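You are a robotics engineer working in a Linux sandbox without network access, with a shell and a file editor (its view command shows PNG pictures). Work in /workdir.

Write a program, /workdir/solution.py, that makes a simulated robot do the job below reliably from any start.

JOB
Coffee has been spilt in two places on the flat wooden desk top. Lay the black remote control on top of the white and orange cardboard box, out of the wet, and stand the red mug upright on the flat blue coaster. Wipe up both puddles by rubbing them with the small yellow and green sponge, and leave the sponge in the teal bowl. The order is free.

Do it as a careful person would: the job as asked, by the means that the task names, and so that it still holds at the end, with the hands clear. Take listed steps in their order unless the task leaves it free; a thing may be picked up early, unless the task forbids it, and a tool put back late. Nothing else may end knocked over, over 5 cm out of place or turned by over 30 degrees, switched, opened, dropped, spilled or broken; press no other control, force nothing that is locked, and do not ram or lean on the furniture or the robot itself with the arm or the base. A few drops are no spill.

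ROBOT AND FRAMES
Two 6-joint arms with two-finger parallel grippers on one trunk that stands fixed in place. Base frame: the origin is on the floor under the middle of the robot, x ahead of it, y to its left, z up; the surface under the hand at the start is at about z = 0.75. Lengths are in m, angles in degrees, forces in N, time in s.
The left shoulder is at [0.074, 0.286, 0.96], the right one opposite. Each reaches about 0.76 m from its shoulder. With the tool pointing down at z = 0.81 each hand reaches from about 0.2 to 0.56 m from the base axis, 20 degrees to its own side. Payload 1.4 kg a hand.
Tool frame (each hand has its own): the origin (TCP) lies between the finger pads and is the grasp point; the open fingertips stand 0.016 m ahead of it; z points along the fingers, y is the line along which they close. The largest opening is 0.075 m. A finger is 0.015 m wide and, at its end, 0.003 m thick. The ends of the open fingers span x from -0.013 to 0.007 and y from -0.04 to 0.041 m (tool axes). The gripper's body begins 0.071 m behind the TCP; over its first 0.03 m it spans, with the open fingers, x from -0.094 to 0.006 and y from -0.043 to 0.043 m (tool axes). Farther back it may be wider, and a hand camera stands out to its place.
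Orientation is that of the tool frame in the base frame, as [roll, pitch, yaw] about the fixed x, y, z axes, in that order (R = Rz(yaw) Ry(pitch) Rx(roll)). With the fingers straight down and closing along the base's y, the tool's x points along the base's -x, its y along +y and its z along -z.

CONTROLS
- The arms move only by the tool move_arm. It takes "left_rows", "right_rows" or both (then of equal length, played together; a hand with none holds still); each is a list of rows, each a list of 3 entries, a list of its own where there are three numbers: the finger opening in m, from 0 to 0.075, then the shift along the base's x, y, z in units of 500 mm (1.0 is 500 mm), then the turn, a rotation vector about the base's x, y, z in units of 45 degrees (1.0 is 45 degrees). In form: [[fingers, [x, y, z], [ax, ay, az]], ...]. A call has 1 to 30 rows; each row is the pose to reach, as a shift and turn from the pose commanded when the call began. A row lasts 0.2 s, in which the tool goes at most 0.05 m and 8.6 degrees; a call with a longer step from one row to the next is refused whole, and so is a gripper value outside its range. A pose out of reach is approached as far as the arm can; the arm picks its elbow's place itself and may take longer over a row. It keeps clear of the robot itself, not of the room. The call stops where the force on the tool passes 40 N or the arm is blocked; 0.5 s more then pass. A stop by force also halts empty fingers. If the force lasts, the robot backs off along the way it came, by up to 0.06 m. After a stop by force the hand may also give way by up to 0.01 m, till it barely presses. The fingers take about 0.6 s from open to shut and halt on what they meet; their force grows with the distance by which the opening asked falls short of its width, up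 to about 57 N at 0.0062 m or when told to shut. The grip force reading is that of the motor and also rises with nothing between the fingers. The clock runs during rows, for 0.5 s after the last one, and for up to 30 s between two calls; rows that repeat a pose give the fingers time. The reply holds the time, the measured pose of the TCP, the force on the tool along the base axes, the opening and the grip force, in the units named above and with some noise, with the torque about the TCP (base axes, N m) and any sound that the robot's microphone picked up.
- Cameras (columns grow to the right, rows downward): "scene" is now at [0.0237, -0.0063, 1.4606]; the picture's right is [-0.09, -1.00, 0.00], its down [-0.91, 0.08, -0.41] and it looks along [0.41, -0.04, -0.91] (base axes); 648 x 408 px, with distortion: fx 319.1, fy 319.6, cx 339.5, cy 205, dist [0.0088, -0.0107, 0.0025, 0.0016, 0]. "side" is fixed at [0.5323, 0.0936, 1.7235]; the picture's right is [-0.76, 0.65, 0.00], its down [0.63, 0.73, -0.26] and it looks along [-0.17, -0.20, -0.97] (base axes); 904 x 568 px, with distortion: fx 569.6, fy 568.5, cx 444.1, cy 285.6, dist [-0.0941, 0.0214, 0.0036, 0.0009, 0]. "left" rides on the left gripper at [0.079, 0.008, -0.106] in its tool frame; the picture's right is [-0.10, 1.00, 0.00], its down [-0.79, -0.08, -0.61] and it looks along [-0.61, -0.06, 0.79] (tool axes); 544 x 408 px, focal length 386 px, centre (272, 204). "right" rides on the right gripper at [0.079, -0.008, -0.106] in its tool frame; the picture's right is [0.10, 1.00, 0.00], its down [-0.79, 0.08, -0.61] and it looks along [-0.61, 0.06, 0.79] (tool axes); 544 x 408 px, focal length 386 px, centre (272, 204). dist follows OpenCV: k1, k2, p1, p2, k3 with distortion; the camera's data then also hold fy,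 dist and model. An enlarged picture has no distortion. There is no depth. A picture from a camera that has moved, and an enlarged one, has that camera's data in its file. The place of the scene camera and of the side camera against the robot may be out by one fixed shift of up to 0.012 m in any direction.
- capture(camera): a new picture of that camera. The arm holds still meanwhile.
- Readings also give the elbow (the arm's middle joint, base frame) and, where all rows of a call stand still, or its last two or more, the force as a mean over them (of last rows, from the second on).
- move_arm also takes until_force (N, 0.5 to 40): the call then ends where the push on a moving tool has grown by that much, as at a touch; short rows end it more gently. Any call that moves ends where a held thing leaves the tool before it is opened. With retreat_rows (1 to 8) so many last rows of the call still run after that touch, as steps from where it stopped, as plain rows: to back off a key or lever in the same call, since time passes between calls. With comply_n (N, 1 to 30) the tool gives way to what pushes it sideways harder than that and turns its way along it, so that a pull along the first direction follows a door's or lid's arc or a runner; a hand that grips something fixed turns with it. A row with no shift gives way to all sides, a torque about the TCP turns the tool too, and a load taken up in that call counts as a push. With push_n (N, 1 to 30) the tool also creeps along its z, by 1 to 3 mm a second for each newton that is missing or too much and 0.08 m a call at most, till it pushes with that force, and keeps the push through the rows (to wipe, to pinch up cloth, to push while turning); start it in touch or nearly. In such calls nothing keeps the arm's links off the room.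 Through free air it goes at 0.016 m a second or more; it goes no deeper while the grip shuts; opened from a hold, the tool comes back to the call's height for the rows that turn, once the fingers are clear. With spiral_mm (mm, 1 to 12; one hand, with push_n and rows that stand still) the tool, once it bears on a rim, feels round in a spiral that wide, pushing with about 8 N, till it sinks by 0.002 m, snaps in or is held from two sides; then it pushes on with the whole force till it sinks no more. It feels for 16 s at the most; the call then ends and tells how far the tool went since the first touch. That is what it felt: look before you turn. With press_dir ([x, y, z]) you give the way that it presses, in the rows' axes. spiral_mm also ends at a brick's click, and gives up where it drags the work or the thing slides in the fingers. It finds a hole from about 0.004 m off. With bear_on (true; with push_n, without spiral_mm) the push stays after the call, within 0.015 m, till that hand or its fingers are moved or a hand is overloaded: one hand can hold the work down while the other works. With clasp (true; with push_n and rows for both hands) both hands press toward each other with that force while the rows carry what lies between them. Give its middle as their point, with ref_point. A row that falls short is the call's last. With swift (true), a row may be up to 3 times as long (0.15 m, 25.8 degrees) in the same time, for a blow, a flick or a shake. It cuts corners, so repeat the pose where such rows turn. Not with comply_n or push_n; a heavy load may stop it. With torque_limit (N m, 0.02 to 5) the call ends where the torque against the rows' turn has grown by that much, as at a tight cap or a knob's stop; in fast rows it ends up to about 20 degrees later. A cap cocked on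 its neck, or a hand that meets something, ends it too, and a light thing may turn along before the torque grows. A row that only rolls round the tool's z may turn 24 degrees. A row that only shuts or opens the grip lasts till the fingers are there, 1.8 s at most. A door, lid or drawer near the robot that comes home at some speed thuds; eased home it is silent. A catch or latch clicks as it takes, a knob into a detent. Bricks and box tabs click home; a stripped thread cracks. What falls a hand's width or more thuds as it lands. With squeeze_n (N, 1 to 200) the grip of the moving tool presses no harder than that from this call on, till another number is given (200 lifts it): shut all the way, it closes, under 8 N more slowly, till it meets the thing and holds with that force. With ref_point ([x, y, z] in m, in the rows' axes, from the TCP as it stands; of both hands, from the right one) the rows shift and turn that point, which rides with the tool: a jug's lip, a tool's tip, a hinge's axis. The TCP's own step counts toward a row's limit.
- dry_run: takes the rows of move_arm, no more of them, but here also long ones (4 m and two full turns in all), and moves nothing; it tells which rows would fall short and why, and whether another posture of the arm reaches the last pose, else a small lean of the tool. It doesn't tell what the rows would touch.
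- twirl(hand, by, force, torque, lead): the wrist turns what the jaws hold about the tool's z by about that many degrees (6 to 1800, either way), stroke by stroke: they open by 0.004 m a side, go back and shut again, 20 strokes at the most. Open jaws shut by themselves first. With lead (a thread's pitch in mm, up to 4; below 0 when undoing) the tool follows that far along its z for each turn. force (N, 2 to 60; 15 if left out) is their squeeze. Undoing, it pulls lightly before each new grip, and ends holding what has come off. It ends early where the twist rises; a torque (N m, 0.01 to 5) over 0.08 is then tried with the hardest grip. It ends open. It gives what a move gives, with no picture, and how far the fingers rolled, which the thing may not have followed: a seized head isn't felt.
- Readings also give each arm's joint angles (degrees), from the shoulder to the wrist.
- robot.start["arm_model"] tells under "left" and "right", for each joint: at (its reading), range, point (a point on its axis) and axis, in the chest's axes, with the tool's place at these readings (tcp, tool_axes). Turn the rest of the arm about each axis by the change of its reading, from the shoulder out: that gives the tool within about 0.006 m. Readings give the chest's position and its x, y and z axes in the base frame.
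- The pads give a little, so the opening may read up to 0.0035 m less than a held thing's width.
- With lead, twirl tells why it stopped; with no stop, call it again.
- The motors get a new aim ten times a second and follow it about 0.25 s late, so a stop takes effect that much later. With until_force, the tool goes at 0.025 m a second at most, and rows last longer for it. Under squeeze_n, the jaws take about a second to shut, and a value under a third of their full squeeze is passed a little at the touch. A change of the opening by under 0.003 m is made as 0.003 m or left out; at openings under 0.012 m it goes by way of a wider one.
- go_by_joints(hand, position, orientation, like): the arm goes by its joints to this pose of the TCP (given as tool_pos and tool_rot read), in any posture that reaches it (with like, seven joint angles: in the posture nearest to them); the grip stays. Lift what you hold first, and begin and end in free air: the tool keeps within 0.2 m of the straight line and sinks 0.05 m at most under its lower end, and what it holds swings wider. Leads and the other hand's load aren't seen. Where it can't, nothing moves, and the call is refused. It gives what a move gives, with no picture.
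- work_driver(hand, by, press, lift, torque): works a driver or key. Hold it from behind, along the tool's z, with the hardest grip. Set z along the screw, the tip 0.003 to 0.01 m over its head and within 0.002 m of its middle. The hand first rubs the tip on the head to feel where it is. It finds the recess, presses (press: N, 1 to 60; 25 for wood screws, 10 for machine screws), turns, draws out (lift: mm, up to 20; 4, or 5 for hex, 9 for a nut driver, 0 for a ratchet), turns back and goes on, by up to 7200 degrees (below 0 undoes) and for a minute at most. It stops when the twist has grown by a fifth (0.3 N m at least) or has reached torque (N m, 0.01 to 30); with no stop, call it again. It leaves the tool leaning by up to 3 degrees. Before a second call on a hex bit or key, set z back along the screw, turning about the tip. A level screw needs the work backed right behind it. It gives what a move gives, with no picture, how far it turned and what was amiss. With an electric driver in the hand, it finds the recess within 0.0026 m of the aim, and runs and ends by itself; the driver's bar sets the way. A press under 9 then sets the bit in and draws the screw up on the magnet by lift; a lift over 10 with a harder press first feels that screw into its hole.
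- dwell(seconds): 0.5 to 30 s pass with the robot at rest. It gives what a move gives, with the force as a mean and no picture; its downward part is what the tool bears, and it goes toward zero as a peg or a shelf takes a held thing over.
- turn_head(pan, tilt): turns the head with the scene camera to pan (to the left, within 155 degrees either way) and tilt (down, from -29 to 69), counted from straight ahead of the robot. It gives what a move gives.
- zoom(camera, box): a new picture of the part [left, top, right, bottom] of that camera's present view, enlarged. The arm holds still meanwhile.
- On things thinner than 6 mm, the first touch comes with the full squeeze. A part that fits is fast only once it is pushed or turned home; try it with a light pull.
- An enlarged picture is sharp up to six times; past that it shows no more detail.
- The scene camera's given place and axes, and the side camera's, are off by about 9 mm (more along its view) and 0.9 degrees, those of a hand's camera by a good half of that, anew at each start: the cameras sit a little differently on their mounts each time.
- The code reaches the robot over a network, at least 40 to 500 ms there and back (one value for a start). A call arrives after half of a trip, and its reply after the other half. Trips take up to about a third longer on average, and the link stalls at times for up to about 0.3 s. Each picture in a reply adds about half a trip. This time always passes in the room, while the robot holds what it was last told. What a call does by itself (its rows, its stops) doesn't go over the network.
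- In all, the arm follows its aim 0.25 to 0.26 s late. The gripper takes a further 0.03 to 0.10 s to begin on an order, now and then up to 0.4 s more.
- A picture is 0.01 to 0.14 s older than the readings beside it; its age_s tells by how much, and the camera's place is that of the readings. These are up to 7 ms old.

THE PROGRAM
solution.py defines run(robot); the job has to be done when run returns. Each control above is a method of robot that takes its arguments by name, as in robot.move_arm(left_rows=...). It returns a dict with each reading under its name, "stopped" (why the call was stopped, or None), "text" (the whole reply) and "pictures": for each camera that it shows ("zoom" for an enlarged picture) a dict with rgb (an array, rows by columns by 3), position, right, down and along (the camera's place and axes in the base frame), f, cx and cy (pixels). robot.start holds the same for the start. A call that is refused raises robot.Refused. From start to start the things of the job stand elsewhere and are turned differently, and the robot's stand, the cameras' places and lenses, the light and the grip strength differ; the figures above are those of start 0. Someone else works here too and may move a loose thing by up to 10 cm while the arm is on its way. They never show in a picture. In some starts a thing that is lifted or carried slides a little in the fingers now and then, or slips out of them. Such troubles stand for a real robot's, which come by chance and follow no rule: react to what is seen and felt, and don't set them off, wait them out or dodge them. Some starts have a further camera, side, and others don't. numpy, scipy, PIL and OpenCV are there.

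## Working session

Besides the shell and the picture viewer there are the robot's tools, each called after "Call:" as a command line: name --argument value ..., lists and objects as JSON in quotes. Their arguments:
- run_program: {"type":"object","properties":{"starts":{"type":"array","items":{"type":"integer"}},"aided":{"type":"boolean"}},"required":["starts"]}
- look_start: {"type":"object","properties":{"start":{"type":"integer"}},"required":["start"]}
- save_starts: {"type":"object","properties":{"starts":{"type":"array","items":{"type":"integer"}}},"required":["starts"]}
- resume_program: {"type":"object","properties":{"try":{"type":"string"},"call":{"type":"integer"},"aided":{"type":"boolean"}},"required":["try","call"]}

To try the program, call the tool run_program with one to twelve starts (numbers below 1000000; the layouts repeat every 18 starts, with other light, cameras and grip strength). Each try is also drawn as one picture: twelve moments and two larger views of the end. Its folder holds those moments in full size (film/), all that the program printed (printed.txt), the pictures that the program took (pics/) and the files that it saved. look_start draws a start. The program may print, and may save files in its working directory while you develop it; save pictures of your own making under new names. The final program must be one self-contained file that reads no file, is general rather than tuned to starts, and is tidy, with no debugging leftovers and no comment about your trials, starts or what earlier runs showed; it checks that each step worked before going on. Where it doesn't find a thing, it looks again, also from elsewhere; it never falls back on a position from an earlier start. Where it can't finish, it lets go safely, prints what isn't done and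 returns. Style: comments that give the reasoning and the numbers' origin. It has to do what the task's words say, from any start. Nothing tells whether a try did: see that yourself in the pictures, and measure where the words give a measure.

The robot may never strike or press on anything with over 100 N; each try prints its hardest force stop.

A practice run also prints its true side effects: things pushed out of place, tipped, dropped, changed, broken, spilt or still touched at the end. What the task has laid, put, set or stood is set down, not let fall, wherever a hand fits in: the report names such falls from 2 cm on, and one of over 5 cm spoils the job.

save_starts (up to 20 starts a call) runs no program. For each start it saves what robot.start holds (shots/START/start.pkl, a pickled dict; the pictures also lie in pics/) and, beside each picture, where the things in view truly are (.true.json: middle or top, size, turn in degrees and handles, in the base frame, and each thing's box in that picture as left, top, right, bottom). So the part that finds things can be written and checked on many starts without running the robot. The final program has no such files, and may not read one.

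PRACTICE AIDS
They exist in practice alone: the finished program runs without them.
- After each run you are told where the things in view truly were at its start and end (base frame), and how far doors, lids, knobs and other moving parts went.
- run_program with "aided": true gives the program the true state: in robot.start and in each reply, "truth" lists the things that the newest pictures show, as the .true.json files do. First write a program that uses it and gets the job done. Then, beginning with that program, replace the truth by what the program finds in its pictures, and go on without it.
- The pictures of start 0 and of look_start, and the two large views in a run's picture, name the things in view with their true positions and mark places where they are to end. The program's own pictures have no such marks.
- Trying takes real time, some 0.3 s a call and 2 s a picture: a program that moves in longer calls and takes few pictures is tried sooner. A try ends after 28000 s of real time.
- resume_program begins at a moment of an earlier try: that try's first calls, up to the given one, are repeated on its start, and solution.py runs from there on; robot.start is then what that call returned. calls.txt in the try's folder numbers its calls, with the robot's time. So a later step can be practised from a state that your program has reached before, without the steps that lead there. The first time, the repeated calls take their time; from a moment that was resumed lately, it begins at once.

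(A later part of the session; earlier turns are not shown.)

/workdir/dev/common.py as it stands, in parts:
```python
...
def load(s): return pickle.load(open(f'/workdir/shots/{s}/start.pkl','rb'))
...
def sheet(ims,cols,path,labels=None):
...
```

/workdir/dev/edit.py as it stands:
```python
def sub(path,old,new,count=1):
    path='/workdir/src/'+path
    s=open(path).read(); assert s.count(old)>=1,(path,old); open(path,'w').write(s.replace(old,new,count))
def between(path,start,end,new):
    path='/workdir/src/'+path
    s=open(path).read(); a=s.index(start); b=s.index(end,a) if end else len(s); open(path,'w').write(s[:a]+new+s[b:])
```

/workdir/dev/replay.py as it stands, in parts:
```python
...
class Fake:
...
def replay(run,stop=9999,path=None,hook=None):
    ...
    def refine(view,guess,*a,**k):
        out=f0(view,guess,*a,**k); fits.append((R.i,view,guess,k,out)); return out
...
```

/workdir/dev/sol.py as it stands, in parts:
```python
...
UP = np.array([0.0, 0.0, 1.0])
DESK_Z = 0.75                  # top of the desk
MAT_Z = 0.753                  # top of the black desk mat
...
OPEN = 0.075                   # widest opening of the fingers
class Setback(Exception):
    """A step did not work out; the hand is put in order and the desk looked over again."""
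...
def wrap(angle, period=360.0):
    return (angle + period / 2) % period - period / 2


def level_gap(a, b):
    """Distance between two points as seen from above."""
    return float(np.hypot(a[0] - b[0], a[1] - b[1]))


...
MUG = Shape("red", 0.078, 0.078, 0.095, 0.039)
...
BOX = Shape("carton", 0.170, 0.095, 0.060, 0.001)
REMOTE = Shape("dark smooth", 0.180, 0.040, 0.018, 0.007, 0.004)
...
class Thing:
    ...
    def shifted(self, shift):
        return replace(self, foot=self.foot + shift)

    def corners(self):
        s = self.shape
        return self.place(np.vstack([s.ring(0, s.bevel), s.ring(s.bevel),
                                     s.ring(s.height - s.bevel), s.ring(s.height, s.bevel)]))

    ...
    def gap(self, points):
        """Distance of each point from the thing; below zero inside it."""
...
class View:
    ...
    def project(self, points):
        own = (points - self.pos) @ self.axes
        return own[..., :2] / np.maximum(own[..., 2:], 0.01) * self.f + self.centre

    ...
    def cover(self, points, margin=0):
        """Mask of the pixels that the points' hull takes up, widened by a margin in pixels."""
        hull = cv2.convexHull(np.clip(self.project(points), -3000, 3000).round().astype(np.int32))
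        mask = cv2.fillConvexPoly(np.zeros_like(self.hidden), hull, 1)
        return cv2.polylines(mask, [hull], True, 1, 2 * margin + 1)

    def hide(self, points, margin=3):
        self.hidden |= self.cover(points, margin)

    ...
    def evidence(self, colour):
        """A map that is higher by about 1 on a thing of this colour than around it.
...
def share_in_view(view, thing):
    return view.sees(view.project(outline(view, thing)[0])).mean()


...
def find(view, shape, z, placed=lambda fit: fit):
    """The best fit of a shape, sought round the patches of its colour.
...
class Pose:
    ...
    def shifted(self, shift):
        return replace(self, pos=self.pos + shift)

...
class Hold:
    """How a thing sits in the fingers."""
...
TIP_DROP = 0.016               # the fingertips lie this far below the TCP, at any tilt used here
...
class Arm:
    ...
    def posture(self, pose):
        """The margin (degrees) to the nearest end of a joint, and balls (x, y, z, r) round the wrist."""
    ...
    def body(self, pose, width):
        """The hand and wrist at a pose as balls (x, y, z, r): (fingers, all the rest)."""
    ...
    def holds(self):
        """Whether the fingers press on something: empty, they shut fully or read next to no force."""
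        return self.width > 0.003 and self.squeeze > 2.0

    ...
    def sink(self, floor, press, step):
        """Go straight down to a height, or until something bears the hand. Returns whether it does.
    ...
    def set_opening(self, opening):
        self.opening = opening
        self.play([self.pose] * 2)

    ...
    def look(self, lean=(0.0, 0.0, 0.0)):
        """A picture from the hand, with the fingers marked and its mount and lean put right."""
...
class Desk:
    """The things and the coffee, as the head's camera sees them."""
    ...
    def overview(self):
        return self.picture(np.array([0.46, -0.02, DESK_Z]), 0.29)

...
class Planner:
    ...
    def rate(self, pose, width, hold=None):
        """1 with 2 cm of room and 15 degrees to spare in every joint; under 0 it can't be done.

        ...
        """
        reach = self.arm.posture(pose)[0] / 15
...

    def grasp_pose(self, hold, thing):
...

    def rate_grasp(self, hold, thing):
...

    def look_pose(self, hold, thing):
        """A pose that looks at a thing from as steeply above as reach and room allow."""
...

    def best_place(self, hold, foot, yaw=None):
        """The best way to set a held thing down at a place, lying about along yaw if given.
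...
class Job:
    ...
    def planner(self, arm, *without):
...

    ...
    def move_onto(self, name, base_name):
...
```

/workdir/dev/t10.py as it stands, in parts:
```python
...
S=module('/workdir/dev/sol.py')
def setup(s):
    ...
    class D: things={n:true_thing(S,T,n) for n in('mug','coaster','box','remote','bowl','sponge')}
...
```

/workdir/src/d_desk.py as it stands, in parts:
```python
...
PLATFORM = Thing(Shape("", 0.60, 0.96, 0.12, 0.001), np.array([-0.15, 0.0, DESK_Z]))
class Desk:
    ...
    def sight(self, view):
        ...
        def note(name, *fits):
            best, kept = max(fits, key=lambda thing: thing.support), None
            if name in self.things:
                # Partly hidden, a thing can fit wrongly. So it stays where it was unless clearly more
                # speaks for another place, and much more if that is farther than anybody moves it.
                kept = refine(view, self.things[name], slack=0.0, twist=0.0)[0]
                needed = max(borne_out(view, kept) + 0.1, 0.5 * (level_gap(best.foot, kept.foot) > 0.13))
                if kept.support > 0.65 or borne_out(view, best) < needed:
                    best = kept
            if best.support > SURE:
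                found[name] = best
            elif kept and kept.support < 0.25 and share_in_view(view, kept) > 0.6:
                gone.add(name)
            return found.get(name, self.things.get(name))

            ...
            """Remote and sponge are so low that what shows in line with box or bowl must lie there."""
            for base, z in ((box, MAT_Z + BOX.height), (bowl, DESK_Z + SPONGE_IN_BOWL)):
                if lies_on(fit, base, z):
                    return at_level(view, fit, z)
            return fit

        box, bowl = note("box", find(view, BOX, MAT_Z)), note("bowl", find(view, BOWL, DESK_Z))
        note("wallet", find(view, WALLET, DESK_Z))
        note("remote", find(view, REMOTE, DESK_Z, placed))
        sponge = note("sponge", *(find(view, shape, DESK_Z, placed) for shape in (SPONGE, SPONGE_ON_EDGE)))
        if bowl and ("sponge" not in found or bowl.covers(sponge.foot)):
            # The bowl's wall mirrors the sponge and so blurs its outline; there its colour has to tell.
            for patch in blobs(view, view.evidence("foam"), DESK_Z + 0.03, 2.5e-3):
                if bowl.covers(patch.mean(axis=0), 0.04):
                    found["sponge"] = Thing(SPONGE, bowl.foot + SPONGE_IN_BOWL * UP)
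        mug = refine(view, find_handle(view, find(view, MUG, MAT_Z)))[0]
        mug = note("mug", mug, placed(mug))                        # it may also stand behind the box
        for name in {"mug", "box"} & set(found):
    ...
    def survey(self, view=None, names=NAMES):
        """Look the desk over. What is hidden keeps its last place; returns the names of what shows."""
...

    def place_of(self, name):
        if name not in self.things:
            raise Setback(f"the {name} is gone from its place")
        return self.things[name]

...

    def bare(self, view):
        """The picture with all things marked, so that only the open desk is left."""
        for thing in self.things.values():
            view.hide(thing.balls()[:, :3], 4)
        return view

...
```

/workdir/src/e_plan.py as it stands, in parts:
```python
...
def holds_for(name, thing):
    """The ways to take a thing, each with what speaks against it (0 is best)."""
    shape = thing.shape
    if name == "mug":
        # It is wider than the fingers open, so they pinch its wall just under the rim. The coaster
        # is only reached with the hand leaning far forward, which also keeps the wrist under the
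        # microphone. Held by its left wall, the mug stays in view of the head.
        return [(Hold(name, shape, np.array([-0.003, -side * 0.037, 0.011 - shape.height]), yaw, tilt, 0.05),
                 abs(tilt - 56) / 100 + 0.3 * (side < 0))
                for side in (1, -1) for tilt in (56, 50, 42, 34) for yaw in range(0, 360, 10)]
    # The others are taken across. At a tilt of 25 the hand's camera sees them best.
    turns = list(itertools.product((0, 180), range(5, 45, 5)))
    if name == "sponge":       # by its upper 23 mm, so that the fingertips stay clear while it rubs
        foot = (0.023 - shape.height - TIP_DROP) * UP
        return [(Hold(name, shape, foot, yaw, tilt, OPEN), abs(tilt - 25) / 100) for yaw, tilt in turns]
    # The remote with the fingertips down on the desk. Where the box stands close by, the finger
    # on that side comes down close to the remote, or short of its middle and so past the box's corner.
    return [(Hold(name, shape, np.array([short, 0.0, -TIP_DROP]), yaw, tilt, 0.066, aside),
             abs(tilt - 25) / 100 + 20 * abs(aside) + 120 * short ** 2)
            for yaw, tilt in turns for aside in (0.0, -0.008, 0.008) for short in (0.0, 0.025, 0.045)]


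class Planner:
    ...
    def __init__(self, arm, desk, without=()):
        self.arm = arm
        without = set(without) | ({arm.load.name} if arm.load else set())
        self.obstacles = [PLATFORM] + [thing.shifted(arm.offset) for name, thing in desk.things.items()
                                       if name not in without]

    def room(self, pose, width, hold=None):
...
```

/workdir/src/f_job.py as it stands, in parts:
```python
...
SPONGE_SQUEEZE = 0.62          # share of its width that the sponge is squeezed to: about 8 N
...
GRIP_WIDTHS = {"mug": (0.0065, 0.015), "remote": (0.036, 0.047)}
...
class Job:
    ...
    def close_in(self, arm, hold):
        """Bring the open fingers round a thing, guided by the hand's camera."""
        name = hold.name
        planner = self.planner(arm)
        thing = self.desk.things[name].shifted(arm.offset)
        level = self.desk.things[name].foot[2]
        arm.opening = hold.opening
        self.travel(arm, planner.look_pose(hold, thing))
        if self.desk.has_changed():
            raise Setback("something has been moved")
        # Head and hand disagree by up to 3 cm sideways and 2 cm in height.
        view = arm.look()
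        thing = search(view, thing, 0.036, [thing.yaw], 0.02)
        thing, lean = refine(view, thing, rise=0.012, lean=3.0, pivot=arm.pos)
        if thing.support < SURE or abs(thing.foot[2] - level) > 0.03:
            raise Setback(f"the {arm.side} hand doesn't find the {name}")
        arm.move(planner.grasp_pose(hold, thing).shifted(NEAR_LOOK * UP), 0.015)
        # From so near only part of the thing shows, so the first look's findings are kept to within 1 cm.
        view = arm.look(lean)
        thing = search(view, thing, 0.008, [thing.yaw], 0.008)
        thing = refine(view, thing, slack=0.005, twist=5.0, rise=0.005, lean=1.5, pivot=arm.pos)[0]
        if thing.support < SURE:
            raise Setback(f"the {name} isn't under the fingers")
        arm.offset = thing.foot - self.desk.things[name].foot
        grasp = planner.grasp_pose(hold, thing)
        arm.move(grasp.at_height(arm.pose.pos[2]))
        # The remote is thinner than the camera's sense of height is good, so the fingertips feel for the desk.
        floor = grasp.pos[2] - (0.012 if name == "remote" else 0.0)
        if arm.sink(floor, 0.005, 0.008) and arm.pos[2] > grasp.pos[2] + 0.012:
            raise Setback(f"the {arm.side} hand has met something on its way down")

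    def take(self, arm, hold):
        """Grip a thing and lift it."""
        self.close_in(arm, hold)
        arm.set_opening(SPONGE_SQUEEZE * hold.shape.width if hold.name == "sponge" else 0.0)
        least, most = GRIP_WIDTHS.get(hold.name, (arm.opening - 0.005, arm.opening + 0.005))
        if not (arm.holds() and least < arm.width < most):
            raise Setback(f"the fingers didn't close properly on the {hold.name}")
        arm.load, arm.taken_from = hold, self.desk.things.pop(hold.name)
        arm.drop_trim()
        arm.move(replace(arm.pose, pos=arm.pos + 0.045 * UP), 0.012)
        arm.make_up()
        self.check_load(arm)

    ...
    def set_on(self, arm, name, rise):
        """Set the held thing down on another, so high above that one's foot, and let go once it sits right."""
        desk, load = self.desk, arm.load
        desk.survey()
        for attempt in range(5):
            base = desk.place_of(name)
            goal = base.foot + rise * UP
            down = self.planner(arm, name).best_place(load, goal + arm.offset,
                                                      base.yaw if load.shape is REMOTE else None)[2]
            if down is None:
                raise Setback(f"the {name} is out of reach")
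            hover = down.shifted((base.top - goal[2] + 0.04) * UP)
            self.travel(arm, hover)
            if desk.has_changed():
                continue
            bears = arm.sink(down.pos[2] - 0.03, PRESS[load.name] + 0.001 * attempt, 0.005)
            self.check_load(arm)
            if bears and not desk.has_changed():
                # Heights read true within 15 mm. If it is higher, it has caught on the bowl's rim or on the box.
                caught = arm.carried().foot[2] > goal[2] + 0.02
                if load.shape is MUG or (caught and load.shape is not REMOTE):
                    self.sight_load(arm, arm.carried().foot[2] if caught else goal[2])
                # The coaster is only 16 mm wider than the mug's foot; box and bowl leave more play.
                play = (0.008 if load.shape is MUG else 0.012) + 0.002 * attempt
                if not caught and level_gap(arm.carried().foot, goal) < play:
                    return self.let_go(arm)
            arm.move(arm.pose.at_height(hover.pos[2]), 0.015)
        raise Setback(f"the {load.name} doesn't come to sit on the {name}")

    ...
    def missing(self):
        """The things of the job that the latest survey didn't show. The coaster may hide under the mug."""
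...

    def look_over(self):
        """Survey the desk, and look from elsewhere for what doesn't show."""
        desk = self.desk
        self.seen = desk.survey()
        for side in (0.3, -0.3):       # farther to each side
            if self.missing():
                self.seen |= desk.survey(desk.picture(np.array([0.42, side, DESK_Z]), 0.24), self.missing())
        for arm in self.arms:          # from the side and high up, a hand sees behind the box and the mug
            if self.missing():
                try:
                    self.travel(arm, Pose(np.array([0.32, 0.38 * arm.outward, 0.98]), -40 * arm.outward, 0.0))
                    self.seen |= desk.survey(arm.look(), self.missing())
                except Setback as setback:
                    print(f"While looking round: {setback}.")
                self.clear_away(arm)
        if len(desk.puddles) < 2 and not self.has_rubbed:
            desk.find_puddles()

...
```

View /workdir/dev/a.png

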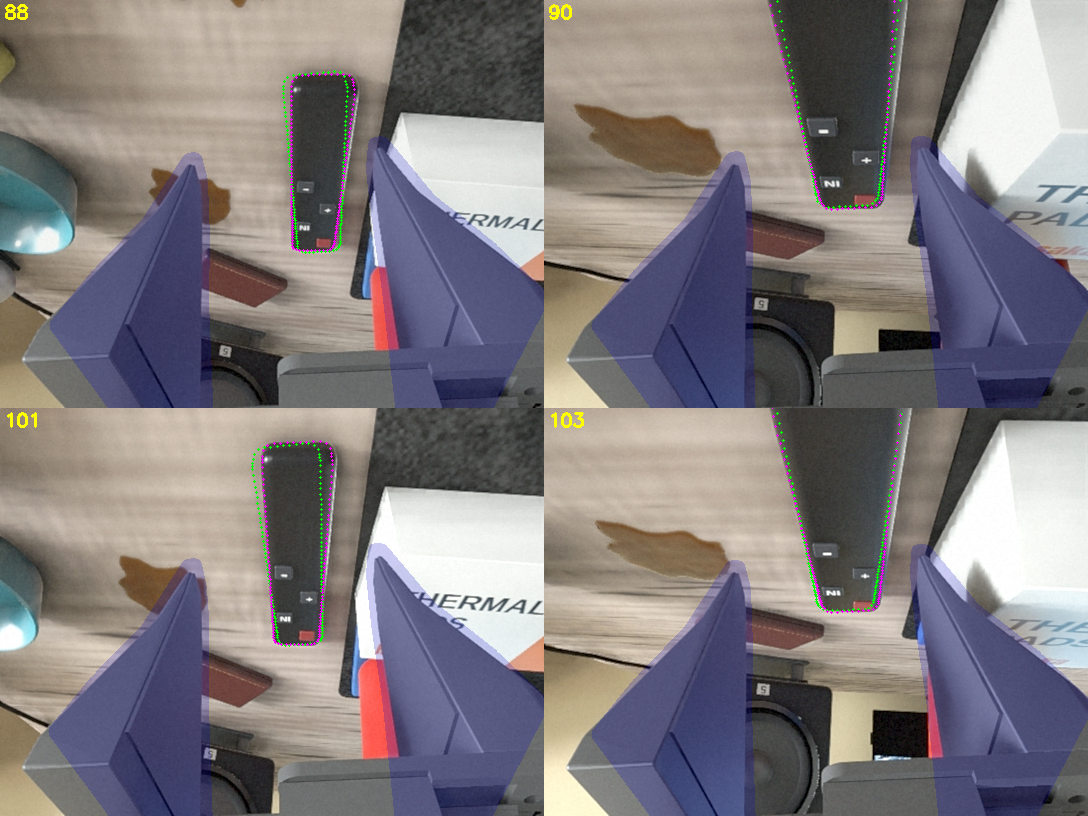

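```bash
cd /workdir && rm -rf src_v15 && cp -r src src_v15 && cd dev && python - <<'E'
from edit import *
sub('d_desk.py','''        note("remote", find(view, REMOTE, DESK_Z, placed))
''','''        remote = note("remote", find(view, REMOTE, DESK_Z, placed))
        if "remote" in found and remote.foot[2] > MAT_Z:           # lying on the box, it hides much of its outline
            view.hide(remote.corners())
            box = note("box", find(view, BOX, MAT_Z))
''')
sub('d_desk.py','''            elif kept and kept.support < 0.25 and share_in_view(view, kept) > 0.6:
''','''            elif kept and self.things[name].support and kept.support < 0.25 and share_in_view(view, kept) > 0.6:
''')
between('d_desk.py','''    def place_of(self''','''    def bare(self''','''    def survey_from(self, arm, names):
        """Look for things with a hand's camera. The head hasn't borne these places out, so it won't miss them."""
        names = self.survey(arm.look(), names)
        self.things.update({name: replace(self.things[name], support=0.0) for name in names})
        return names

    def place_of(self, name):
        if name not in self.things:
            raise Setback(f"the {name} is gone from its place")
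        return self.things[name]

    def has_changed(self, arm):
        """Whether a new survey shows something moved, or gone from its place, that may now be in a hand's way."""
        near = {name: thing for name, thing in self.things.items() if level_gap(thing.foot, arm.pos) < 0.28}
        self.survey()
        return any(name not in self.things or level_gap(was.foot, self.things[name].foot) > 0.012
                   for name, was in near.items())

''')
sub('f_job.py','if self.desk.has_changed():','if self.desk.has_changed(arm):')
sub('f_job.py','if desk.has_changed():','if desk.has_changed(arm):')
sub('f_job.py','not desk.has_changed():','not desk.has_changed(arm):')
sub('f_job.py','desk.survey(arm.look(), self.missing())','desk.survey_from(arm, self.missing())')
sub('e_plan.py','''        self.obstacles = [PLATFORM] + [thing.shifted(arm.offset) for name, thing in desk.things.items()
                                       if name not in without]
''','''        self.obstacles = [thing.shifted(arm.offset) for name, thing in desk.things.items() if name not in without]
        # By dry_run, the robot refuses to come within 27 mm of its platform.
        self.obstacles.append(PLATFORM.shifted((0.027, 0.0, 0.02)))
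''')
sub('f_job.py','''        arm.set_opening(SPONGE_SQUEEZE * hold.shape.width if hold.name == "sponge" else 0.0)
        least, most = GRIP_WIDTHS.get(hold.name, (arm.opening - 0.005, arm.opening + 0.005))
''','''        arm.set_opening(SPONGE_SQUEEZE * hold.shape.width if hold.name == "sponge" else 0.0)
        least, most = GRIP_WIDTHS.get(hold.name, (arm.opening - 0.005, arm.opening + 0.005))
        if hold.shape is MUG and arm.holds() and arm.width < least + 0.0005:   # only the tips have it: go deeper
            arm.set_opening(hold.opening)
            arm.sink(arm.pos[2] - 0.005, 0.005, 0.005)
            arm.set_opening(0.0)
''')
E
grep -n "gone" ../src/d_desk.py; bash build.sh; cat t10.py | head -60; cat t22.py
```

```text
51:        found, gone = {}, set()
65:                gone.add(name)
97:        return found, gone
106:        found, gone = self.sight(view)
107:        self.things = {name: thing for name, thing in self.things.items() if name not in gone & names}
119:            raise Setback(f"the {name} is gone from its place")
123:        """Whether a new survey shows something moved, or gone from its place, that may now be in a hand's way."""
"""kinematic run of the left arm's two steps on the true layouts: gaps to the microphone, joint margins"""
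import sys,time; from common import *; from replay import module; import mic as MIC
S=module('/workdir/dev/sol.py')
def setup(s):
    st=load(s); T=truth(s)
    class R: start=st
    job=S.Job.__new__(S.Job); job.left,job.right=job.arms=[S.Arm(R,x) for x in('left','right')]
    class D: things={n:true_thing(S,T,n) for n in('mug','coaster','box','remote','bowl','sponge')}
    job.desk=D; D.has_changed=staticmethod(lambda:False); D.place_of=staticmethod(lambda n:D.things[n]); D.survey=staticmethod(lambda:0); job.seen=set(); return job
def sim(job,s,verbose=False):
    arm=job.left; M=MIC.mic(s); log=[]; phase=['']
    def play(poses):
        for p in poses:
            pos=arm.drawn_in(p.pos,p.axes); log.append((phase[0],MIC.gap(MIC.balls(arm,pos,p.axes),M),arm.posture(p)[0],p))
        arm.pose=poses[-1]; arm.pos=arm.pose.pos; arm.axes=arm.pose.axes
    arm.play=play; job.check_load=lambda a:None; arm.play([job.parked(arm)]); info=[]
    def take(a,hold):
        t=job.desk.things[hold.name]; pl=job.planner(a,hold.name); a.width=hold.opening
        phase[0]=hold.name[0]+'-to'; job.travel(a,job.planner(a).look_pose(hold,t)); info.append(f'L{a.pose.tilt:.0f}'); a.move(pl.grasp_pose(hold,t).shifted(.038*S.UP)); a.move(pl.grasp_pose(hold,t))
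        a.load=hold; job.desk.things.pop(hold.name); a.width=0.008 if hold.name=='mug' else .04; a.move(a.pose.shifted(.045*S.UP)); phase[0]=hold.name[0]+'-carry'
        info.append(f't{hold.tilt} s{np.sign(hold.foot[1]):.0f} h{a.pose.heading:.0f}')
    def land(z,*x): a=arm; a.move(a.pose.at_height(z+.03)); info.append(f'>h{a.pose.heading:.0f}'); phase[0]=a.load.name[0]+'-back'; a.width=a.load.opening; return True
    job.take=take; arm.sink=land; job.sight_load=lambda a,z:None; arm.holds=lambda:False
    for n,b in(('mug','coaster'),('remote','box')):
        job.move_onto(n,b); job.clear_away(arm)
    out=''
    for ph in dict.fromkeys(l[0] for l in log if l[0]):
        l=[x for x in log if x[0]==ph]; out+=f' {ph} {min(x[1] for x in l)*1000:4.0f}/{min(x[2] for x in l):2.0f}/{len(l):2d}'
    if verbose:
        for x in log: print(x[0],round(x[1]*1000),round(x[2]),x[3].pos.round(3),round(x[3].heading),round(x[3].tilt))
    return out,info,log
if __name__=='__main__':
  for s in map(int,sys.argv[1:]) if sys.argv[1:] else range(18):
    t=time.time(); out,info,log=sim(setup(s),s,len(sys.argv)==2); print(f'{s:2d}',out,*info,f'{time.time()-t:.0f}s')
"""the new survey, run in the shadow of logged runs: reports changes and wrong places"""
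from replay import *
import io,contextlib,copy
N=module('/workdir/dev/sol.py')
for run in sys.argv[1:]:
    out=[]; cnt=[0]
    def hook(S,R):
        D=N.Desk.__new__(N.Desk); D.things={}; g=S.Desk.survey; st={'base':None,'load':None}
        def conv(t): return N.Thing(next(getattr(N,n) for n in('MUG','REMOTE','SPONGE') if getattr(S,n) is t.shape),t.foot,t.yaw)
        def survey(self,view=None,names=S.NAMES):
            view=view or self.overview(); v=N.View.__new__(N.View); v.__dict__.update(view.__dict__); v.hidden=view.hidden.copy(); D.arms=self.arms
            load=[a.load.name for a in self.arms if a.load]
            if load: D.things.pop(load[0],None); st['load']=load[0]
            elif st['load']:
                if st['load'] in self.things: D.things[st['load']]=conv(self.things[st['load']])
                st['load']=None
            before=dict(D.things); seen=D.survey(v,names); T=truth_at(R.L,R.i); cnt[0]+=1
            err={k:(D.things[k].foot-true_thing(N,T,k).foot) for k in D.things if k!='wallet'}
            if st['base'] is None: st['base']=np.median(list(err.values()),axis=0)*(1,1,0)
            bad={k:((e-st['base'])*1000).round().astype(int).tolist() for k,e in err.items() if np.linalg.norm(e-st['base'])>.012}
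            ch={k:('gone' if k not in D.things else round(N.level_gap(w.foot,D.things[k].foot)*1000)) for k,w in before.items() if k not in D.things or N.level_gap(w.foot,D.things[k].foot)>.012}
            parked=min(a.pos[2] for a in self.arms)>.97
            if bad or ch or (parked and len(seen)<7): out.append(f"{run} {R.i} {'parked' if parked else ''} miss {N.NAMES-seen} changed {ch} bad {bad}")
            return g(self,view,names)
        S.Desk.survey=survey
    with contextlib.redirect_stdout(io.StringIO()): replay(run,hook=hook)
    print('\n'.join(out+[f'{run} {cnt[0]} surveys']),flush=True)
```

```bash
cd /workdir/dev && sed -i 's/D.has_changed=staticmethod(lambda:False)/D.has_changed=staticmethod(lambda a:False)/' t10.py && (python t22.py 015_start46 015_start27 015_start23 > /tmp/t22.txt 2>&1 &) ; cat > t27.py <<'E'
"""holds for all three things on the true layouts, with the head off by up to 25 mm"""
from t10 import *
for s in range(18):
    out=f'{s:2d}'
    for dx in (0,-0.025):
        job=setup(s); D=job.desk
        for k in D.things: D.things[k]=D.things[k].shifted((dx,0,0))
        got={}
        def take(a,hold):
            t=D.things[hold.name]; pl=job.planner(a,hold.name); p=pl.grasp_pose(hold,t); lp=job.planner(a).look_pose(hold,t)
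            got[hold.name]=f' {hold.name[0]} t{hold.tilt} h{p.heading:.0f} r{pl.rate_grasp(hold,t):.2f} L{job.planner(a).rate(lp,hold.opening):.1f}'; raise S.Setback('')
        job.take=take
        off={0:(0,0),1:(-.05,.05),2:(0,.05),3:(0,.1),4:(0,0),5:(0,.1),6:(0,0),7:(-.05,.05),8:(0,0),9:(.05,.1),10:(0,.1),11:(-.05,.05),12:(0,.05),13:(.05,.05),14:(-.05,0),15:(.05,.05),16:(.05,.1),17:(0,0)}[s]
        D.puddles=[np.array([[x+off[0]+dx,y+off[1],.75]]) for x,y in((.335,-.105),(.53,-.16))]
        for n,f in (('mug',lambda:job.move_onto('mug','coaster')),('sponge',job.use_sponge)):
            try: f()
            except S.Setback as e: out+=got.get(n,f' {n} NONE')
        out+=' |'
    print(out,flush=True)
E
python t27.py; cat /tmp/t22.txt
```

```text
 0 m t56 h-83 r1.00 L1.0 s t25 h39 r1.00 L0.9 | m t56 h-83 r1.00 L1.0 s t25 h39 r1.00 L0.5 |
 1 m t56 h-55 r0.84 L0.8 s t25 h70 r1.00 L0.3 | m t42 h-55 r0.77 L0.5 s t15 h70 r1.00 L0.0 |
 2 m t56 h-16 r1.00 L1.0 s t30 h83 r1.00 L1.0 | m t56 h-46 r1.00 L1.0 s t25 h83 r1.00 L0.7 |
 3 m t56 h-56 r1.00 L1.0 s t35 h15 r1.00 L1.0 | m t56 h-56 r1.00 L0.8 s t30 h15 r0.99 L0.8 |
 4 m t56 h30 r0.93 L0.9 s t25 h77 r1.00 L1.0 | m t56 h30 r0.93 L0.8 s t25 h77 r1.00 L0.9 |
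 5 m t56 h-40 r1.00 L1.0 s t35 h80 r1.00 L1.0 | m t56 h-50 r1.00 L0.8 s t30 h80 r1.00 L1.0 |
 6 m t56 h-70 r1.00 L1.0 s t25 h90 r1.00 L1.0 | m t56 h-70 r1.00 L1.0 s t25 h90 r1.00 L0.9 |
 7 m t56 h37 r1.00 L1.0 s t10 h7 r0.03 L0.3 | m t50 h-113 r0.85 L1.0 sponge NONE |
 8 m t56 h36 r1.00 L1.0 s t25 h90 r1.00 L1.0 | m t56 h-4 r1.00 L1.0 s t25 h90 r1.00 L0.9 |
 9 m t56 h-33 r1.00 L1.0 s t40 h95 r1.00 L1.0 | m t56 h-33 r1.00 L1.0 s t40 h95 r1.00 L1.0 |
10 m t56 h-43 r1.00 L1.0 s t30 h-20 r0.77 L1.0 | m t56 h-53 r1.00 L0.9 s t20 h-20 r0.24 L1.0 |
11 m t56 h16 r0.93 L1.0 s t25 h91 r1.00 L0.7 | m t56 h16 r0.93 L1.0 s t25 h91 r1.00 L0.3 |
12 m t56 h-51 r0.93 L1.0 s t30 h-5 r1.00 L1.0 | m t56 h-51 r0.93 L1.0 s t25 h-5 r1.00 L0.8 |
13 m t56 h40 r1.00 L1.0 s t40 h-70 r1.00 L1.0 | m t56 h40 r1.00 L1.0 s t35 h-70 r1.00 L1.0 |
14 m t50 h-103 r1.00 L1.0 s t25 h101 r1.00 L0.9 | m t50 h-113 r1.00 L1.0 s t25 h101 r0.75 L0.6 |
15 m t56 h-43 r0.89 L1.0 s t40 h90 r1.00 L1.0 | m t56 h-43 r0.89 L1.0 s t35 h90 r1.00 L1.0 |
16 m t56 h53 r1.00 L1.0 s t40 h-5 r1.00 L1.0 | m t56 h53 r1.00 L1.0 s t40 h-5 r1.00 L1.0 |
17 m t56 h-50 r1.00 L1.0 s t25 h-77 r1.00 L1.0 | m t56 h-50 r1.00 L1.0 s t25 h-77 r1.00 L0.9 |
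```

```bash
cd /workdir/dev && cat /tmp/t22.txt; cat > t28.py <<'E'
from t10 import *
job=setup(7); D=job.desk; a=job.right; t=D.things['sponge']; print(t.foot,t.yaw)
for short in (0,-.02):
  for tilt in (-5,0,5,10,15,20):
    hold=S.Hold('sponge',t.shape,np.array([short,0,0.023-.032-.016]),0 if abs(S.wrap(t.yaw))<90 else 180,tilt,.075); pl=job.planner(a,'sponge'); p=pl.grasp_pose(hold,t)
    b=np.vstack(a.body(p,.075)); g=(S.PLATFORM.gap(b[:,:3])-b[:,3]).min()
    pl2=job.planner(a,*D.things)
    print(short,tilt,p.pos.round(3),round(p.heading),'posture %.1f'%a.posture(p)[0],'platform %.0f'%(g*1000),'rate %.2f'%pl.rate_grasp(hold,t),[round(pl2.best_place(hold,np.array(q))[0],2) for q in ((.52,-.095,.75),D.things['bowl'].foot)])
E
python t28.py
```

```text
[ 0.288 -0.182  0.75 ] -172.9542308751325
0 -5 [ 0.288 -0.182  0.775] 7 posture 23.2 platform 58 rate 1.00 [-inf, np.float64(0.98)]
0 0 [ 0.288 -0.182  0.775] 7 posture 22.6 platform 46 rate 0.79 [-inf, 1.0]
0 5 [ 0.288 -0.182  0.775] 7 posture 22.5 platform 34 rate 0.39 [np.float64(0.06), 1.0]
0 10 [ 0.288 -0.182  0.775] 7 posture 25.0 platform 23 rate 0.03 [np.float64(0.52), 1.0]
0 15 [ 0.288 -0.182  0.775] 7 posture 22.7 platform 14 rate -0.31 [np.float64(0.94), 1.0]
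0 20 [ 0.288 -0.182  0.775] 7 posture 19.8 platform 7 rate -0.61 [1.0, 1.0]
-0.02 -5 [ 0.308 -0.18   0.775] 7 posture 27.4 platform 76 rate 1.00 [-inf, 1.0]
-0.02 0 [ 0.308 -0.18   0.775] 7 posture 26.1 platform 64 rate 1.00 [-inf, np.float64(0.98)]
-0.02 5 [ 0.308 -0.18   0.775] 7 posture 25.9 platform 53 rate 1.00 [-inf, 1.0]
-0.02 10 [ 0.308 -0.18   0.775] 7 posture 27.4 platform 43 rate 0.82 [np.float64(0.09), 1.0]
-0.02 15 [ 0.308 -0.18   0.775] 7 posture 26.8 platform 34 rate 0.49 [np.float64(0.55), 1.0]
-0.02 20 [ 0.308 -0.18   0.775] 7 posture 23.8 platform 27 rate 0.18 [np.float64(0.96), 1.0]
```

```bash
cd /workdir/dev && cat /tmp/t22.txt; cat > dist.py <<'E'
from common import *
import sys
short={'mug':'mug','remote control':'rem','sponge':'spo','thermal box':'box','printed coaster':'coa','food bowl':'bowl','leather wallet':'wal'}
for f in sorted(glob.glob('/workdir/runs/01[0-9]_*/log.pkl')+glob.glob('/workdir/runs/00[7-9]_*/log.pkl')):
    L=pickle.load(open(f,'rb')); last={}; tcp={}; out=[]
    for i,(n,k,r) in enumerate(L):
        if not isinstance(r,dict): continue
        for s in('left','right'):
            if s+'_tool_pos' in r: tcp[s]=(np.array(r[s+'_tool_pos']),r[s+'_gripper_force'])
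        for t in r.get('truth') or []:
            if t['name'] in short:
                c=np.array(t['centre']); nm=short[t['name']]
                if nm in last:
                    o,oy,held=last[nm]
                    now=any(np.linalg.norm(p-c)<.1 and g>2 for p,g in tcp.values())
                    if np.linalg.norm(c-o)>.025 and not held and not now: out.append(f"{i}:{nm}{o.round(2).tolist()}->{c.round(2).tolist()} {oy}->{t.get('yaw')}")
                last[nm]=(c,t.get('yaw'),any(np.linalg.norm(p-c)<.1 and g>2 for p,g in tcp.values()))
    if out: print(f.split('/')[-2],*out)
E
python dist.py
```

```text
008_start0 135:spo[0.51, -0.33, 0.78]->[0.5, -0.33, 0.8] None->None
009_start3 11:mug[0.35, 0.25, 0.8]->[0.36, 0.29, 0.8] -56.0->-54.0 12:mug[0.36, 0.29, 0.8]->[0.37, 0.33, 0.8] -54.0->-48.0
013_start19 12:mug[0.31, 0.16, 0.8]->[0.32, 0.22, 0.8] -5.0->-11.0
013_start23 43:box[0.51, 0.24, 0.78]->[0.45, 0.21, 0.78] -90.0->-93.0
013_start29 46:box[0.38, 0.24, 0.78]->[0.33, 0.15, 0.78] -153.0->-153.0
014_start29 12:mug[0.4, 0.08, 0.8]->[0.43, 0.12, 0.8] 156.0->160.0
015_start29 69:box[0.38, 0.24, 0.78]->[0.34, 0.17, 0.78] -153.0->-154.0
015_start52 12:mug[0.47, 0.14, 0.8]->[0.41, 0.14, 0.8] 3.0->3.0
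```

```bash
cd /workdir/dev && python - <<'E'
from edit import *
sub('e_plan.py','''    if name == "sponge":       # by its upper 23 mm, so that the fingertips stay clear while it rubs
        foot = (0.023 - shape.height - TIP_DROP) * UP
        return [(Hold(name, shape, foot, yaw, tilt, OPEN), abs(tilt - 25) / 100) for yaw, tilt in turns]
''','''    if name == "sponge":
        # By its upper 23 mm, so that the fingertips stay clear while it rubs. Close to the
        # robot's platform there may only be room to take it beyond its middle.
        return [(Hold(name, shape, np.array([-beyond, 0.0, 0.023 - shape.height - TIP_DROP]), yaw, tilt, OPEN),
                 abs(tilt - 25) / 100 + 15 * beyond) for yaw, tilt in turns for beyond in (0.0, 0.02)]
''')
sub('f_job.py','''        arm.offset = thing.foot - self.desk.things[name].foot
''','''        arm.offset = thing.foot - self.desk.things[name].foot
        for other in self.arms:        # it is mostly the head's error, and so the best first guess for both
            other.offset = other.offset if other.offset.any() else arm.offset
''')
E
bash build.sh; cat /tmp/t22.txt; pgrep -af t22; python t22.py 015_start46 015_start27
```

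```text
015_start46 87 parked miss {'box'} changed {'remote': 14} bad {}
015_start46 88 parked miss {'coaster', 'mug', 'wallet', 'box', 'sponge', 'remote', 'bowl'} changed {} bad {}
015_start46 89 parked miss {'coaster', 'mug', 'wallet', 'box', 'sponge', 'remote', 'bowl'} changed {} bad {}
015_start46 91 parked miss {'mug', 'coaster', 'wallet', 'sponge', 'remote', 'bowl'} changed {'box': 25} bad {'box': [-22, 2, 0]}
015_start46 97 parked miss {'box'} changed {'box': 'gone'} bad {}
015_start46 98 parked miss {'coaster', 'mug', 'wallet', 'box', 'sponge', 'remote', 'bowl'} changed {} bad {}
015_start46 99 parked miss {'coaster', 'mug', 'wallet', 'box', 'sponge', 'remote', 'bowl'} changed {} bad {}
015_start46 101 parked miss {'mug', 'coaster', 'wallet', 'sponge', 'remote', 'bowl'} changed {} bad {'box': [29, -4, 0]}
015_start46 105  miss {'box', 'sponge', 'bowl'} changed {'box': 'gone'} bad {}
015_start46 108 parked miss {'box'} changed {} bad {}
015_start46 109 parked miss {'coaster', 'mug', 'wallet', 'box', 'sponge', 'remote', 'bowl'} changed {} bad {}
015_start46 110 parked miss {'coaster', 'mug', 'wallet', 'box', 'sponge', 'remote', 'bowl'} changed {} bad {}
015_start46 112 parked miss {'mug', 'coaster', 'wallet', 'sponge', 'remote', 'bowl'} changed {} bad {'box': [28, -1, 0]}
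015_start46 116  miss {'box', 'sponge', 'bowl'} changed {'box': 'gone'} bad {}
015_start46 119 parked miss {'box'} changed {} bad {}
015_start46 120 parked miss {'coaster', 'mug', 'wallet', 'box', 'sponge', 'remote', 'bowl'} changed {} bad {}
015_start46 121 parked miss {'coaster', 'mug', 'wallet', 'box', 'sponge', 'remote', 'bowl'} changed {} bad {}
015_start46 123 parked miss {'mug', 'coaster', 'wallet', 'sponge', 'remote', 'bowl'} changed {} bad {'box': [28, -1, 0]}
015_start46 128  miss {'box', 'sponge', 'bowl'} changed {'box': 'gone'} bad {}
015_start46 131 parked miss {'box'} changed {} bad {}
015_start46 132 parked miss {'coaster', 'mug', 'wallet', 'box', 'sponge', 'remote', 'bowl'} changed {} bad {}
015_start46 133 parked miss {'coaster', 'mug', 'wallet', 'box', 'sponge', 'remote', 'bowl'} changed {} bad {}
015_start46 135 parked miss {'mug', 'coaster', 'wallet', 'sponge', 'remote', 'bowl'} changed {} bad {'box': [29, -2, 0]}
015_start46 139  miss {'box', 'sponge', 'bowl'} changed {'box': 'gone'} bad {}
015_start46 142 parked miss {'box'} changed {} bad {}
015_start46 143 parked miss {'coaster', 'mug', 'wallet', 'box', 'sponge', 'remote', 'bowl'} changed {} bad {}
015_start46 144 parked miss {'coaster', 'mug', 'wallet', 'box', 'sponge', 'remote', 'bowl'} changed {} bad {}
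015_start46 146 parked miss {'mug', 'coaster', 'wallet', 'sponge', 'remote', 'bowl'} changed {} bad {'box': [29, -1, 0]}
015_start46 150  miss {'box', 'sponge', 'bowl'} changed {'box': 'gone'} bad {}
015_start46 153 parked miss {'box'} changed {} bad {}
015_start46 154 parked miss {'coaster', 'mug', 'wallet', 'box', 'sponge', 'remote', 'bowl'} changed {} bad {}
015_start46 155 parked miss {'coaster', 'mug', 'wallet', 'box', 'sponge', 'remote', 'bowl'} changed {} bad {}
015_start46 157 parked miss {'mug', 'coaster', 'wallet', 'sponge', 'remote', 'bowl'} changed {} bad {'box': [29, -2, 0]}
015_start46 161  miss {'box', 'sponge', 'bowl'} changed {'box': 'gone'} bad {}
015_start46 164 parked miss {'box'} changed {} bad {}
015_start46 165 parked miss {'coaster', 'mug', 'wallet', 'box', 'sponge', 'remote', 'bowl'} changed {} bad {}
015_start46 166 parked miss {'coaster', 'mug', 'wallet', 'box', 'sponge', 'remote', 'bowl'} changed {} bad {}
015_start46 168 parked miss {'mug', 'coaster', 'wallet', 'sponge', 'remote', 'bowl'} changed {} bad {'box': [29, -3, 0]}
015_start46 48 surveys
015_start27 109 parked miss set() changed {'remote': 16} bad {}
015_start27 20 surveys
```

```bash
cd /workdir/dev && pkill -f t22.py; cat > t29.py <<'E'
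from replay import *
run=sys.argv[1]; calls=list(map(int,sys.argv[2:])); ims=[]
def hook(S,R):
    g=S.Desk.survey
    def survey(self,view=None,names=S.NAMES):
        view=view or self.overview(); i=R.i
        if i in calls:
            b=self.things.get('box') or S.find(view,S.BOX,.753); k=S.refine(view,b,slack=0,twist=0)[0]; print(i,'kept',k.support,'find',S.find(view,S.BOX,.753).support)
            e=view.evidence('carton'); c=view.project(b.foot).astype(int); sl=np.s_[max(c[1]-90,0):c[1]+60,max(c[0]-130,0):c[0]+110]
            for im in (view.rgb,np.repeat((e*255).astype(np.uint8)[...,None],3,2),np.repeat(np.clip(view.sat*800,0,255).astype(np.uint8)[...,None],3,2)):
                ims.append(cv2.resize(im[sl],None,fx=2,fy=2))
            m=view.cover(b.corners())>0
            print('sat in box',np.percentile(view.sat[m],[10,25,50,75]),'val',np.percentile(view.val[m],[10,25,50,75]),'hue',np.percentile(view.hue[m],[10,25,50,75]))
        return g(self,view,names)
    S.Desk.survey=survey
replay(run,max(calls)+1,hook=hook)
sheet(ims,3,'a.png')
E
python t29.py 015_start46 10 11 87
```

```text
10 kept 0.625 find 0.625
sat in box [0.1217 0.1615 0.1689 0.2938] val [0.5949 0.7322 0.8701 0.9369] hue [17.7575 18.757  19.855  21.6076]
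87 kept 0.325 find 0.22340425531914893
sat in box [0.1542 0.1722 0.2058 0.2819] val [0.1101 0.1276 0.67   0.8282] hue [14.9199 17.7743 19.4106 20.5011]
```

View /workdir/dev/a.png

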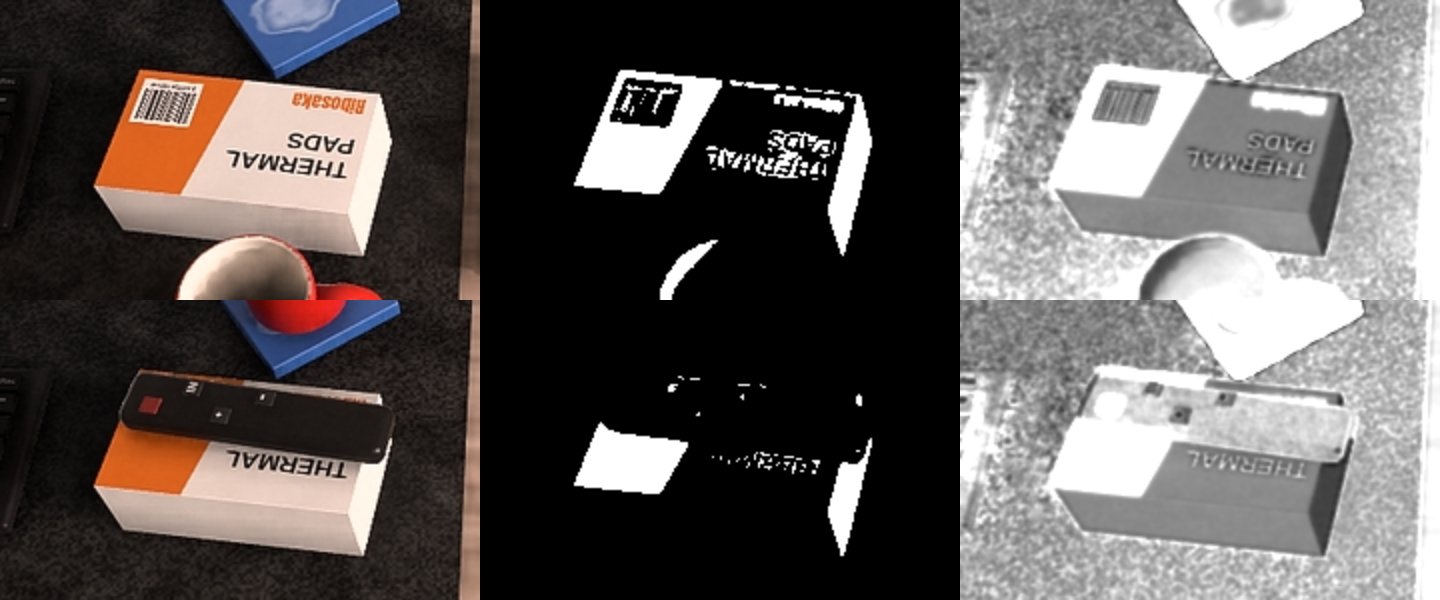

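Call:
save_starts --starts '[200,201,202,203,204,205,206,207,208,209,210,211,212,213,214,215,216,217,218,219]'

```text
shots/200: start.pkl, pics/000_scene.true.json, pics/000_right.true.json, pics/000_left.true.json, pics/000_side.true.json
shots/201: start.pkl, pics/000_scene.true.json, pics/000_right.true.json, pics/000_left.true.json, pics/000_side.true.json
shots/202: start.pkl, pics/000_scene.true.json, pics/000_right.true.json, pics/000_left.true.json, pics/000_side.true.json
shots/203: start.pkl, pics/000_scene.true.json, pics/000_right.true.json, pics/000_left.true.json, pics/000_side.true.json
shots/204: start.pkl, pics/000_scene.true.json, pics/000_right.true.json, pics/000_left.true.json, pics/000_side.true.json
shots/205: start.pkl, pics/000_scene.true.json, pics/000_right.true.json, pics/000_left.true.json, pics/000_side.true.json
shots/206: start.pkl, pics/000_scene.true.json, pics/000_right.true.json, pics/000_left.true.json, pics/000_side.true.json
shots/207: start.pkl, pics/000_scene.true.json, pics/000_right.true.json, pics/000_left.true.json, pics/000_side.true.json
shots/208: start.pkl, pics/000_scene.true.json, pics/000_right.true.json, pics/000_left.true.json, pics/000_side.true.json
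shots/209: start.pkl, pics/000_scene.true.json, pics/000_right.true.json, pics/000_left.true.json, pics/000_side.true.json
shots/210: start.pkl, pics/000_scene.true.json, pics/000_right.true.json, pics/000_left.true.json, pics/000_side.true.json
shots/211: start.pkl, pics/000_scene.true.json, pics/000_right.true.json, pics/000_left.true.json, pics/000_side.true.json
shots/212: start.pkl, pics/000_scene.true.json, pics/000_right.true.json, pics/000_left.true.json, pics/000_side.true.json
shots/213: start.pkl, pics/000_scene.true.json, pics/000_right.true.json, pics/000_left.true.json, pics/000_side.true.json
shots/214: start.pkl, pics/000_scene.true.json, pics/000_right.true.json, pics/000_left.true.json, pics/000_side.true.json
shots/215: start.pkl, pics/000_scene.true.json, pics/000_right.true.json, pics/000_left.true.json, pics/000_side.true.json
shots/216: start.pkl, pics/000_scene.true.json, pics/000_right.true.json, pics/000_left.true.json, pics/000_side.true.json
shots/217: start.pkl, pics/000_scene.true.json, pics/000_right.true.json, pics/000_left.true.json, pics/000_side.true.json
shots/218: start.pkl, pics/000_scene.true.json, pics/000_right.true.json, pics/000_left.true.json, pics/000_side.true.json
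shots/219: start.pkl, pics/000_scene.true.json, pics/000_right.true.json, pics/000_left.true.json, pics/000_side.true.json
```

Call:
save_starts --starts '[220,221,222,223,224,225,226,227,228,229,230,231,232,233,234,235,236,237,238,239]'

```text
shots/220: start.pkl, pics/000_scene.true.json, pics/000_right.true.json, pics/000_left.true.json, pics/000_side.true.json
shots/221: start.pkl, pics/000_scene.true.json, pics/000_right.true.json, pics/000_left.true.json, pics/000_side.true.json
shots/222: start.pkl, pics/000_scene.true.json, pics/000_right.true.json, pics/000_left.true.json, pics/000_side.true.json
shots/223: start.pkl, pics/000_scene.true.json, pics/000_right.true.json, pics/000_left.true.json, pics/000_side.true.json
shots/224: start.pkl, pics/000_scene.true.json, pics/000_right.true.json, pics/000_left.true.json, pics/000_side.true.json
shots/225: start.pkl, pics/000_scene.true.json, pics/000_right.true.json, pics/000_left.true.json, pics/000_side.true.json
shots/226: start.pkl, pics/000_scene.true.json, pics/000_right.true.json, pics/000_left.true.json, pics/000_side.true.json
shots/227: start.pkl, pics/000_scene.true.json, pics/000_right.true.json, pics/000_left.true.json, pics/000_side.true.json
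shots/228: start.pkl, pics/000_scene.true.json, pics/000_right.true.json, pics/000_left.true.json, pics/000_side.true.json
shots/229: start.pkl, pics/000_scene.true.json, pics/000_right.true.json, pics/000_left.true.json, pics/000_side.true.json
shots/230: start.pkl, pics/000_scene.true.json, pics/000_right.true.json, pics/000_left.true.json, pics/000_side.true.json
shots/231: start.pkl, pics/000_scene.true.json, pics/000_right.true.json, pics/000_left.true.json, pics/000_side.true.json
shots/232: start.pkl, pics/000_scene.true.json, pics/000_right.true.json, pics/000_left.true.json, pics/000_side.true.json
shots/233: start.pkl, pics/000_scene.true.json, pics/000_right.true.json, pics/000_left.true.json, pics/000_side.true.json
shots/234: start.pkl, pics/000_scene.true.json, pics/000_right.true.json, pics/000_left.true.json, pics/000_side.true.json
shots/235: start.pkl, pics/000_scene.true.json, pics/000_right.true.json, pics/000_left.true.json, pics/000_side.true.json
shots/236: start.pkl, pics/000_scene.true.json, pics/000_right.true.json, pics/000_left.true.json, pics/000_side.true.json
shots/237: start.pkl, pics/000_scene.true.json, pics/000_right.true.json, pics/000_left.true.json, pics/000_side.true.json
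shots/238: start.pkl, pics/000_scene.true.json, pics/000_right.true.json, pics/000_left.true.json, pics/000_side.true.json
shots/239: start.pkl, pics/000_scene.true.json, pics/000_right.true.json, pics/000_left.true.json, pics/000_side.true.json
```

```bash
cd /workdir && ls shots | tr '\n' ' '; cat dev/colstat.py
```

```text
0 1 10 11 12 13 14 15 16 17 2 200 201 202 203 204 205 206 207 208 209 210 211 212 213 214 215 216 217 218 219 220 221 222 223 224 225 226 227 228 229 230 231 232 233 234 235 236 237 238 239 3 4 5 6 7 8 9 import sys; sys.path.insert(0,'/workdir/dev')
from common import *
def masks(rgb):
    h,s,v=cv2.split(cv2.cvtColor(cv2.GaussianBlur(rgb.astype(np.float32)/255,(0,0),0.8),cv2.COLOR_RGB2HSV))
    return h,s,v
for s in range(18):
    d=load(s); T=truth(s); p=d['pictures']['side']; h,S,v=masks(p['rgb'])
    out=[]
    for cam_ in ('scene','right','left'):
        h,S,v=masks(d['pictures'][cam_]['rgb'])
        for n,m in [('mug',((h<12)|(h>345))&(S>.66)&(v>.2)),('or',(h>15)&(h<45)&(S>.6)&(v>.72)),('pud',(h>15)&(h<42)&(S>.55)&(v<.65)&(v>.15)),('grn',(h>95)&(h<160)&(S>.35)&(v>.12)),('teal',(h>170)&(h<202)&(S>.3)&(v>.2)),('blu',(h>203)&(h<235)&(S>.45)&(v>.3))]:
            m=cv2.erode(m.astype(np.uint8),np.ones((5,5)))>0
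            if (cam_,n) in [('scene','mug'),('scene','pud'),('right','pud'),('right','grn'),('right','teal'),('left','blu'),('left','or'),('left','mug')]:
                out.append('%s%s %3d %.2f %.2f'%(cam_[0],n,np.median((h[m]+30)%360-30),np.median(S[m]),np.median(v[m])) if m.sum()>5 else ' '*18)
    print('%2d'%s,'|'.join(out))
```

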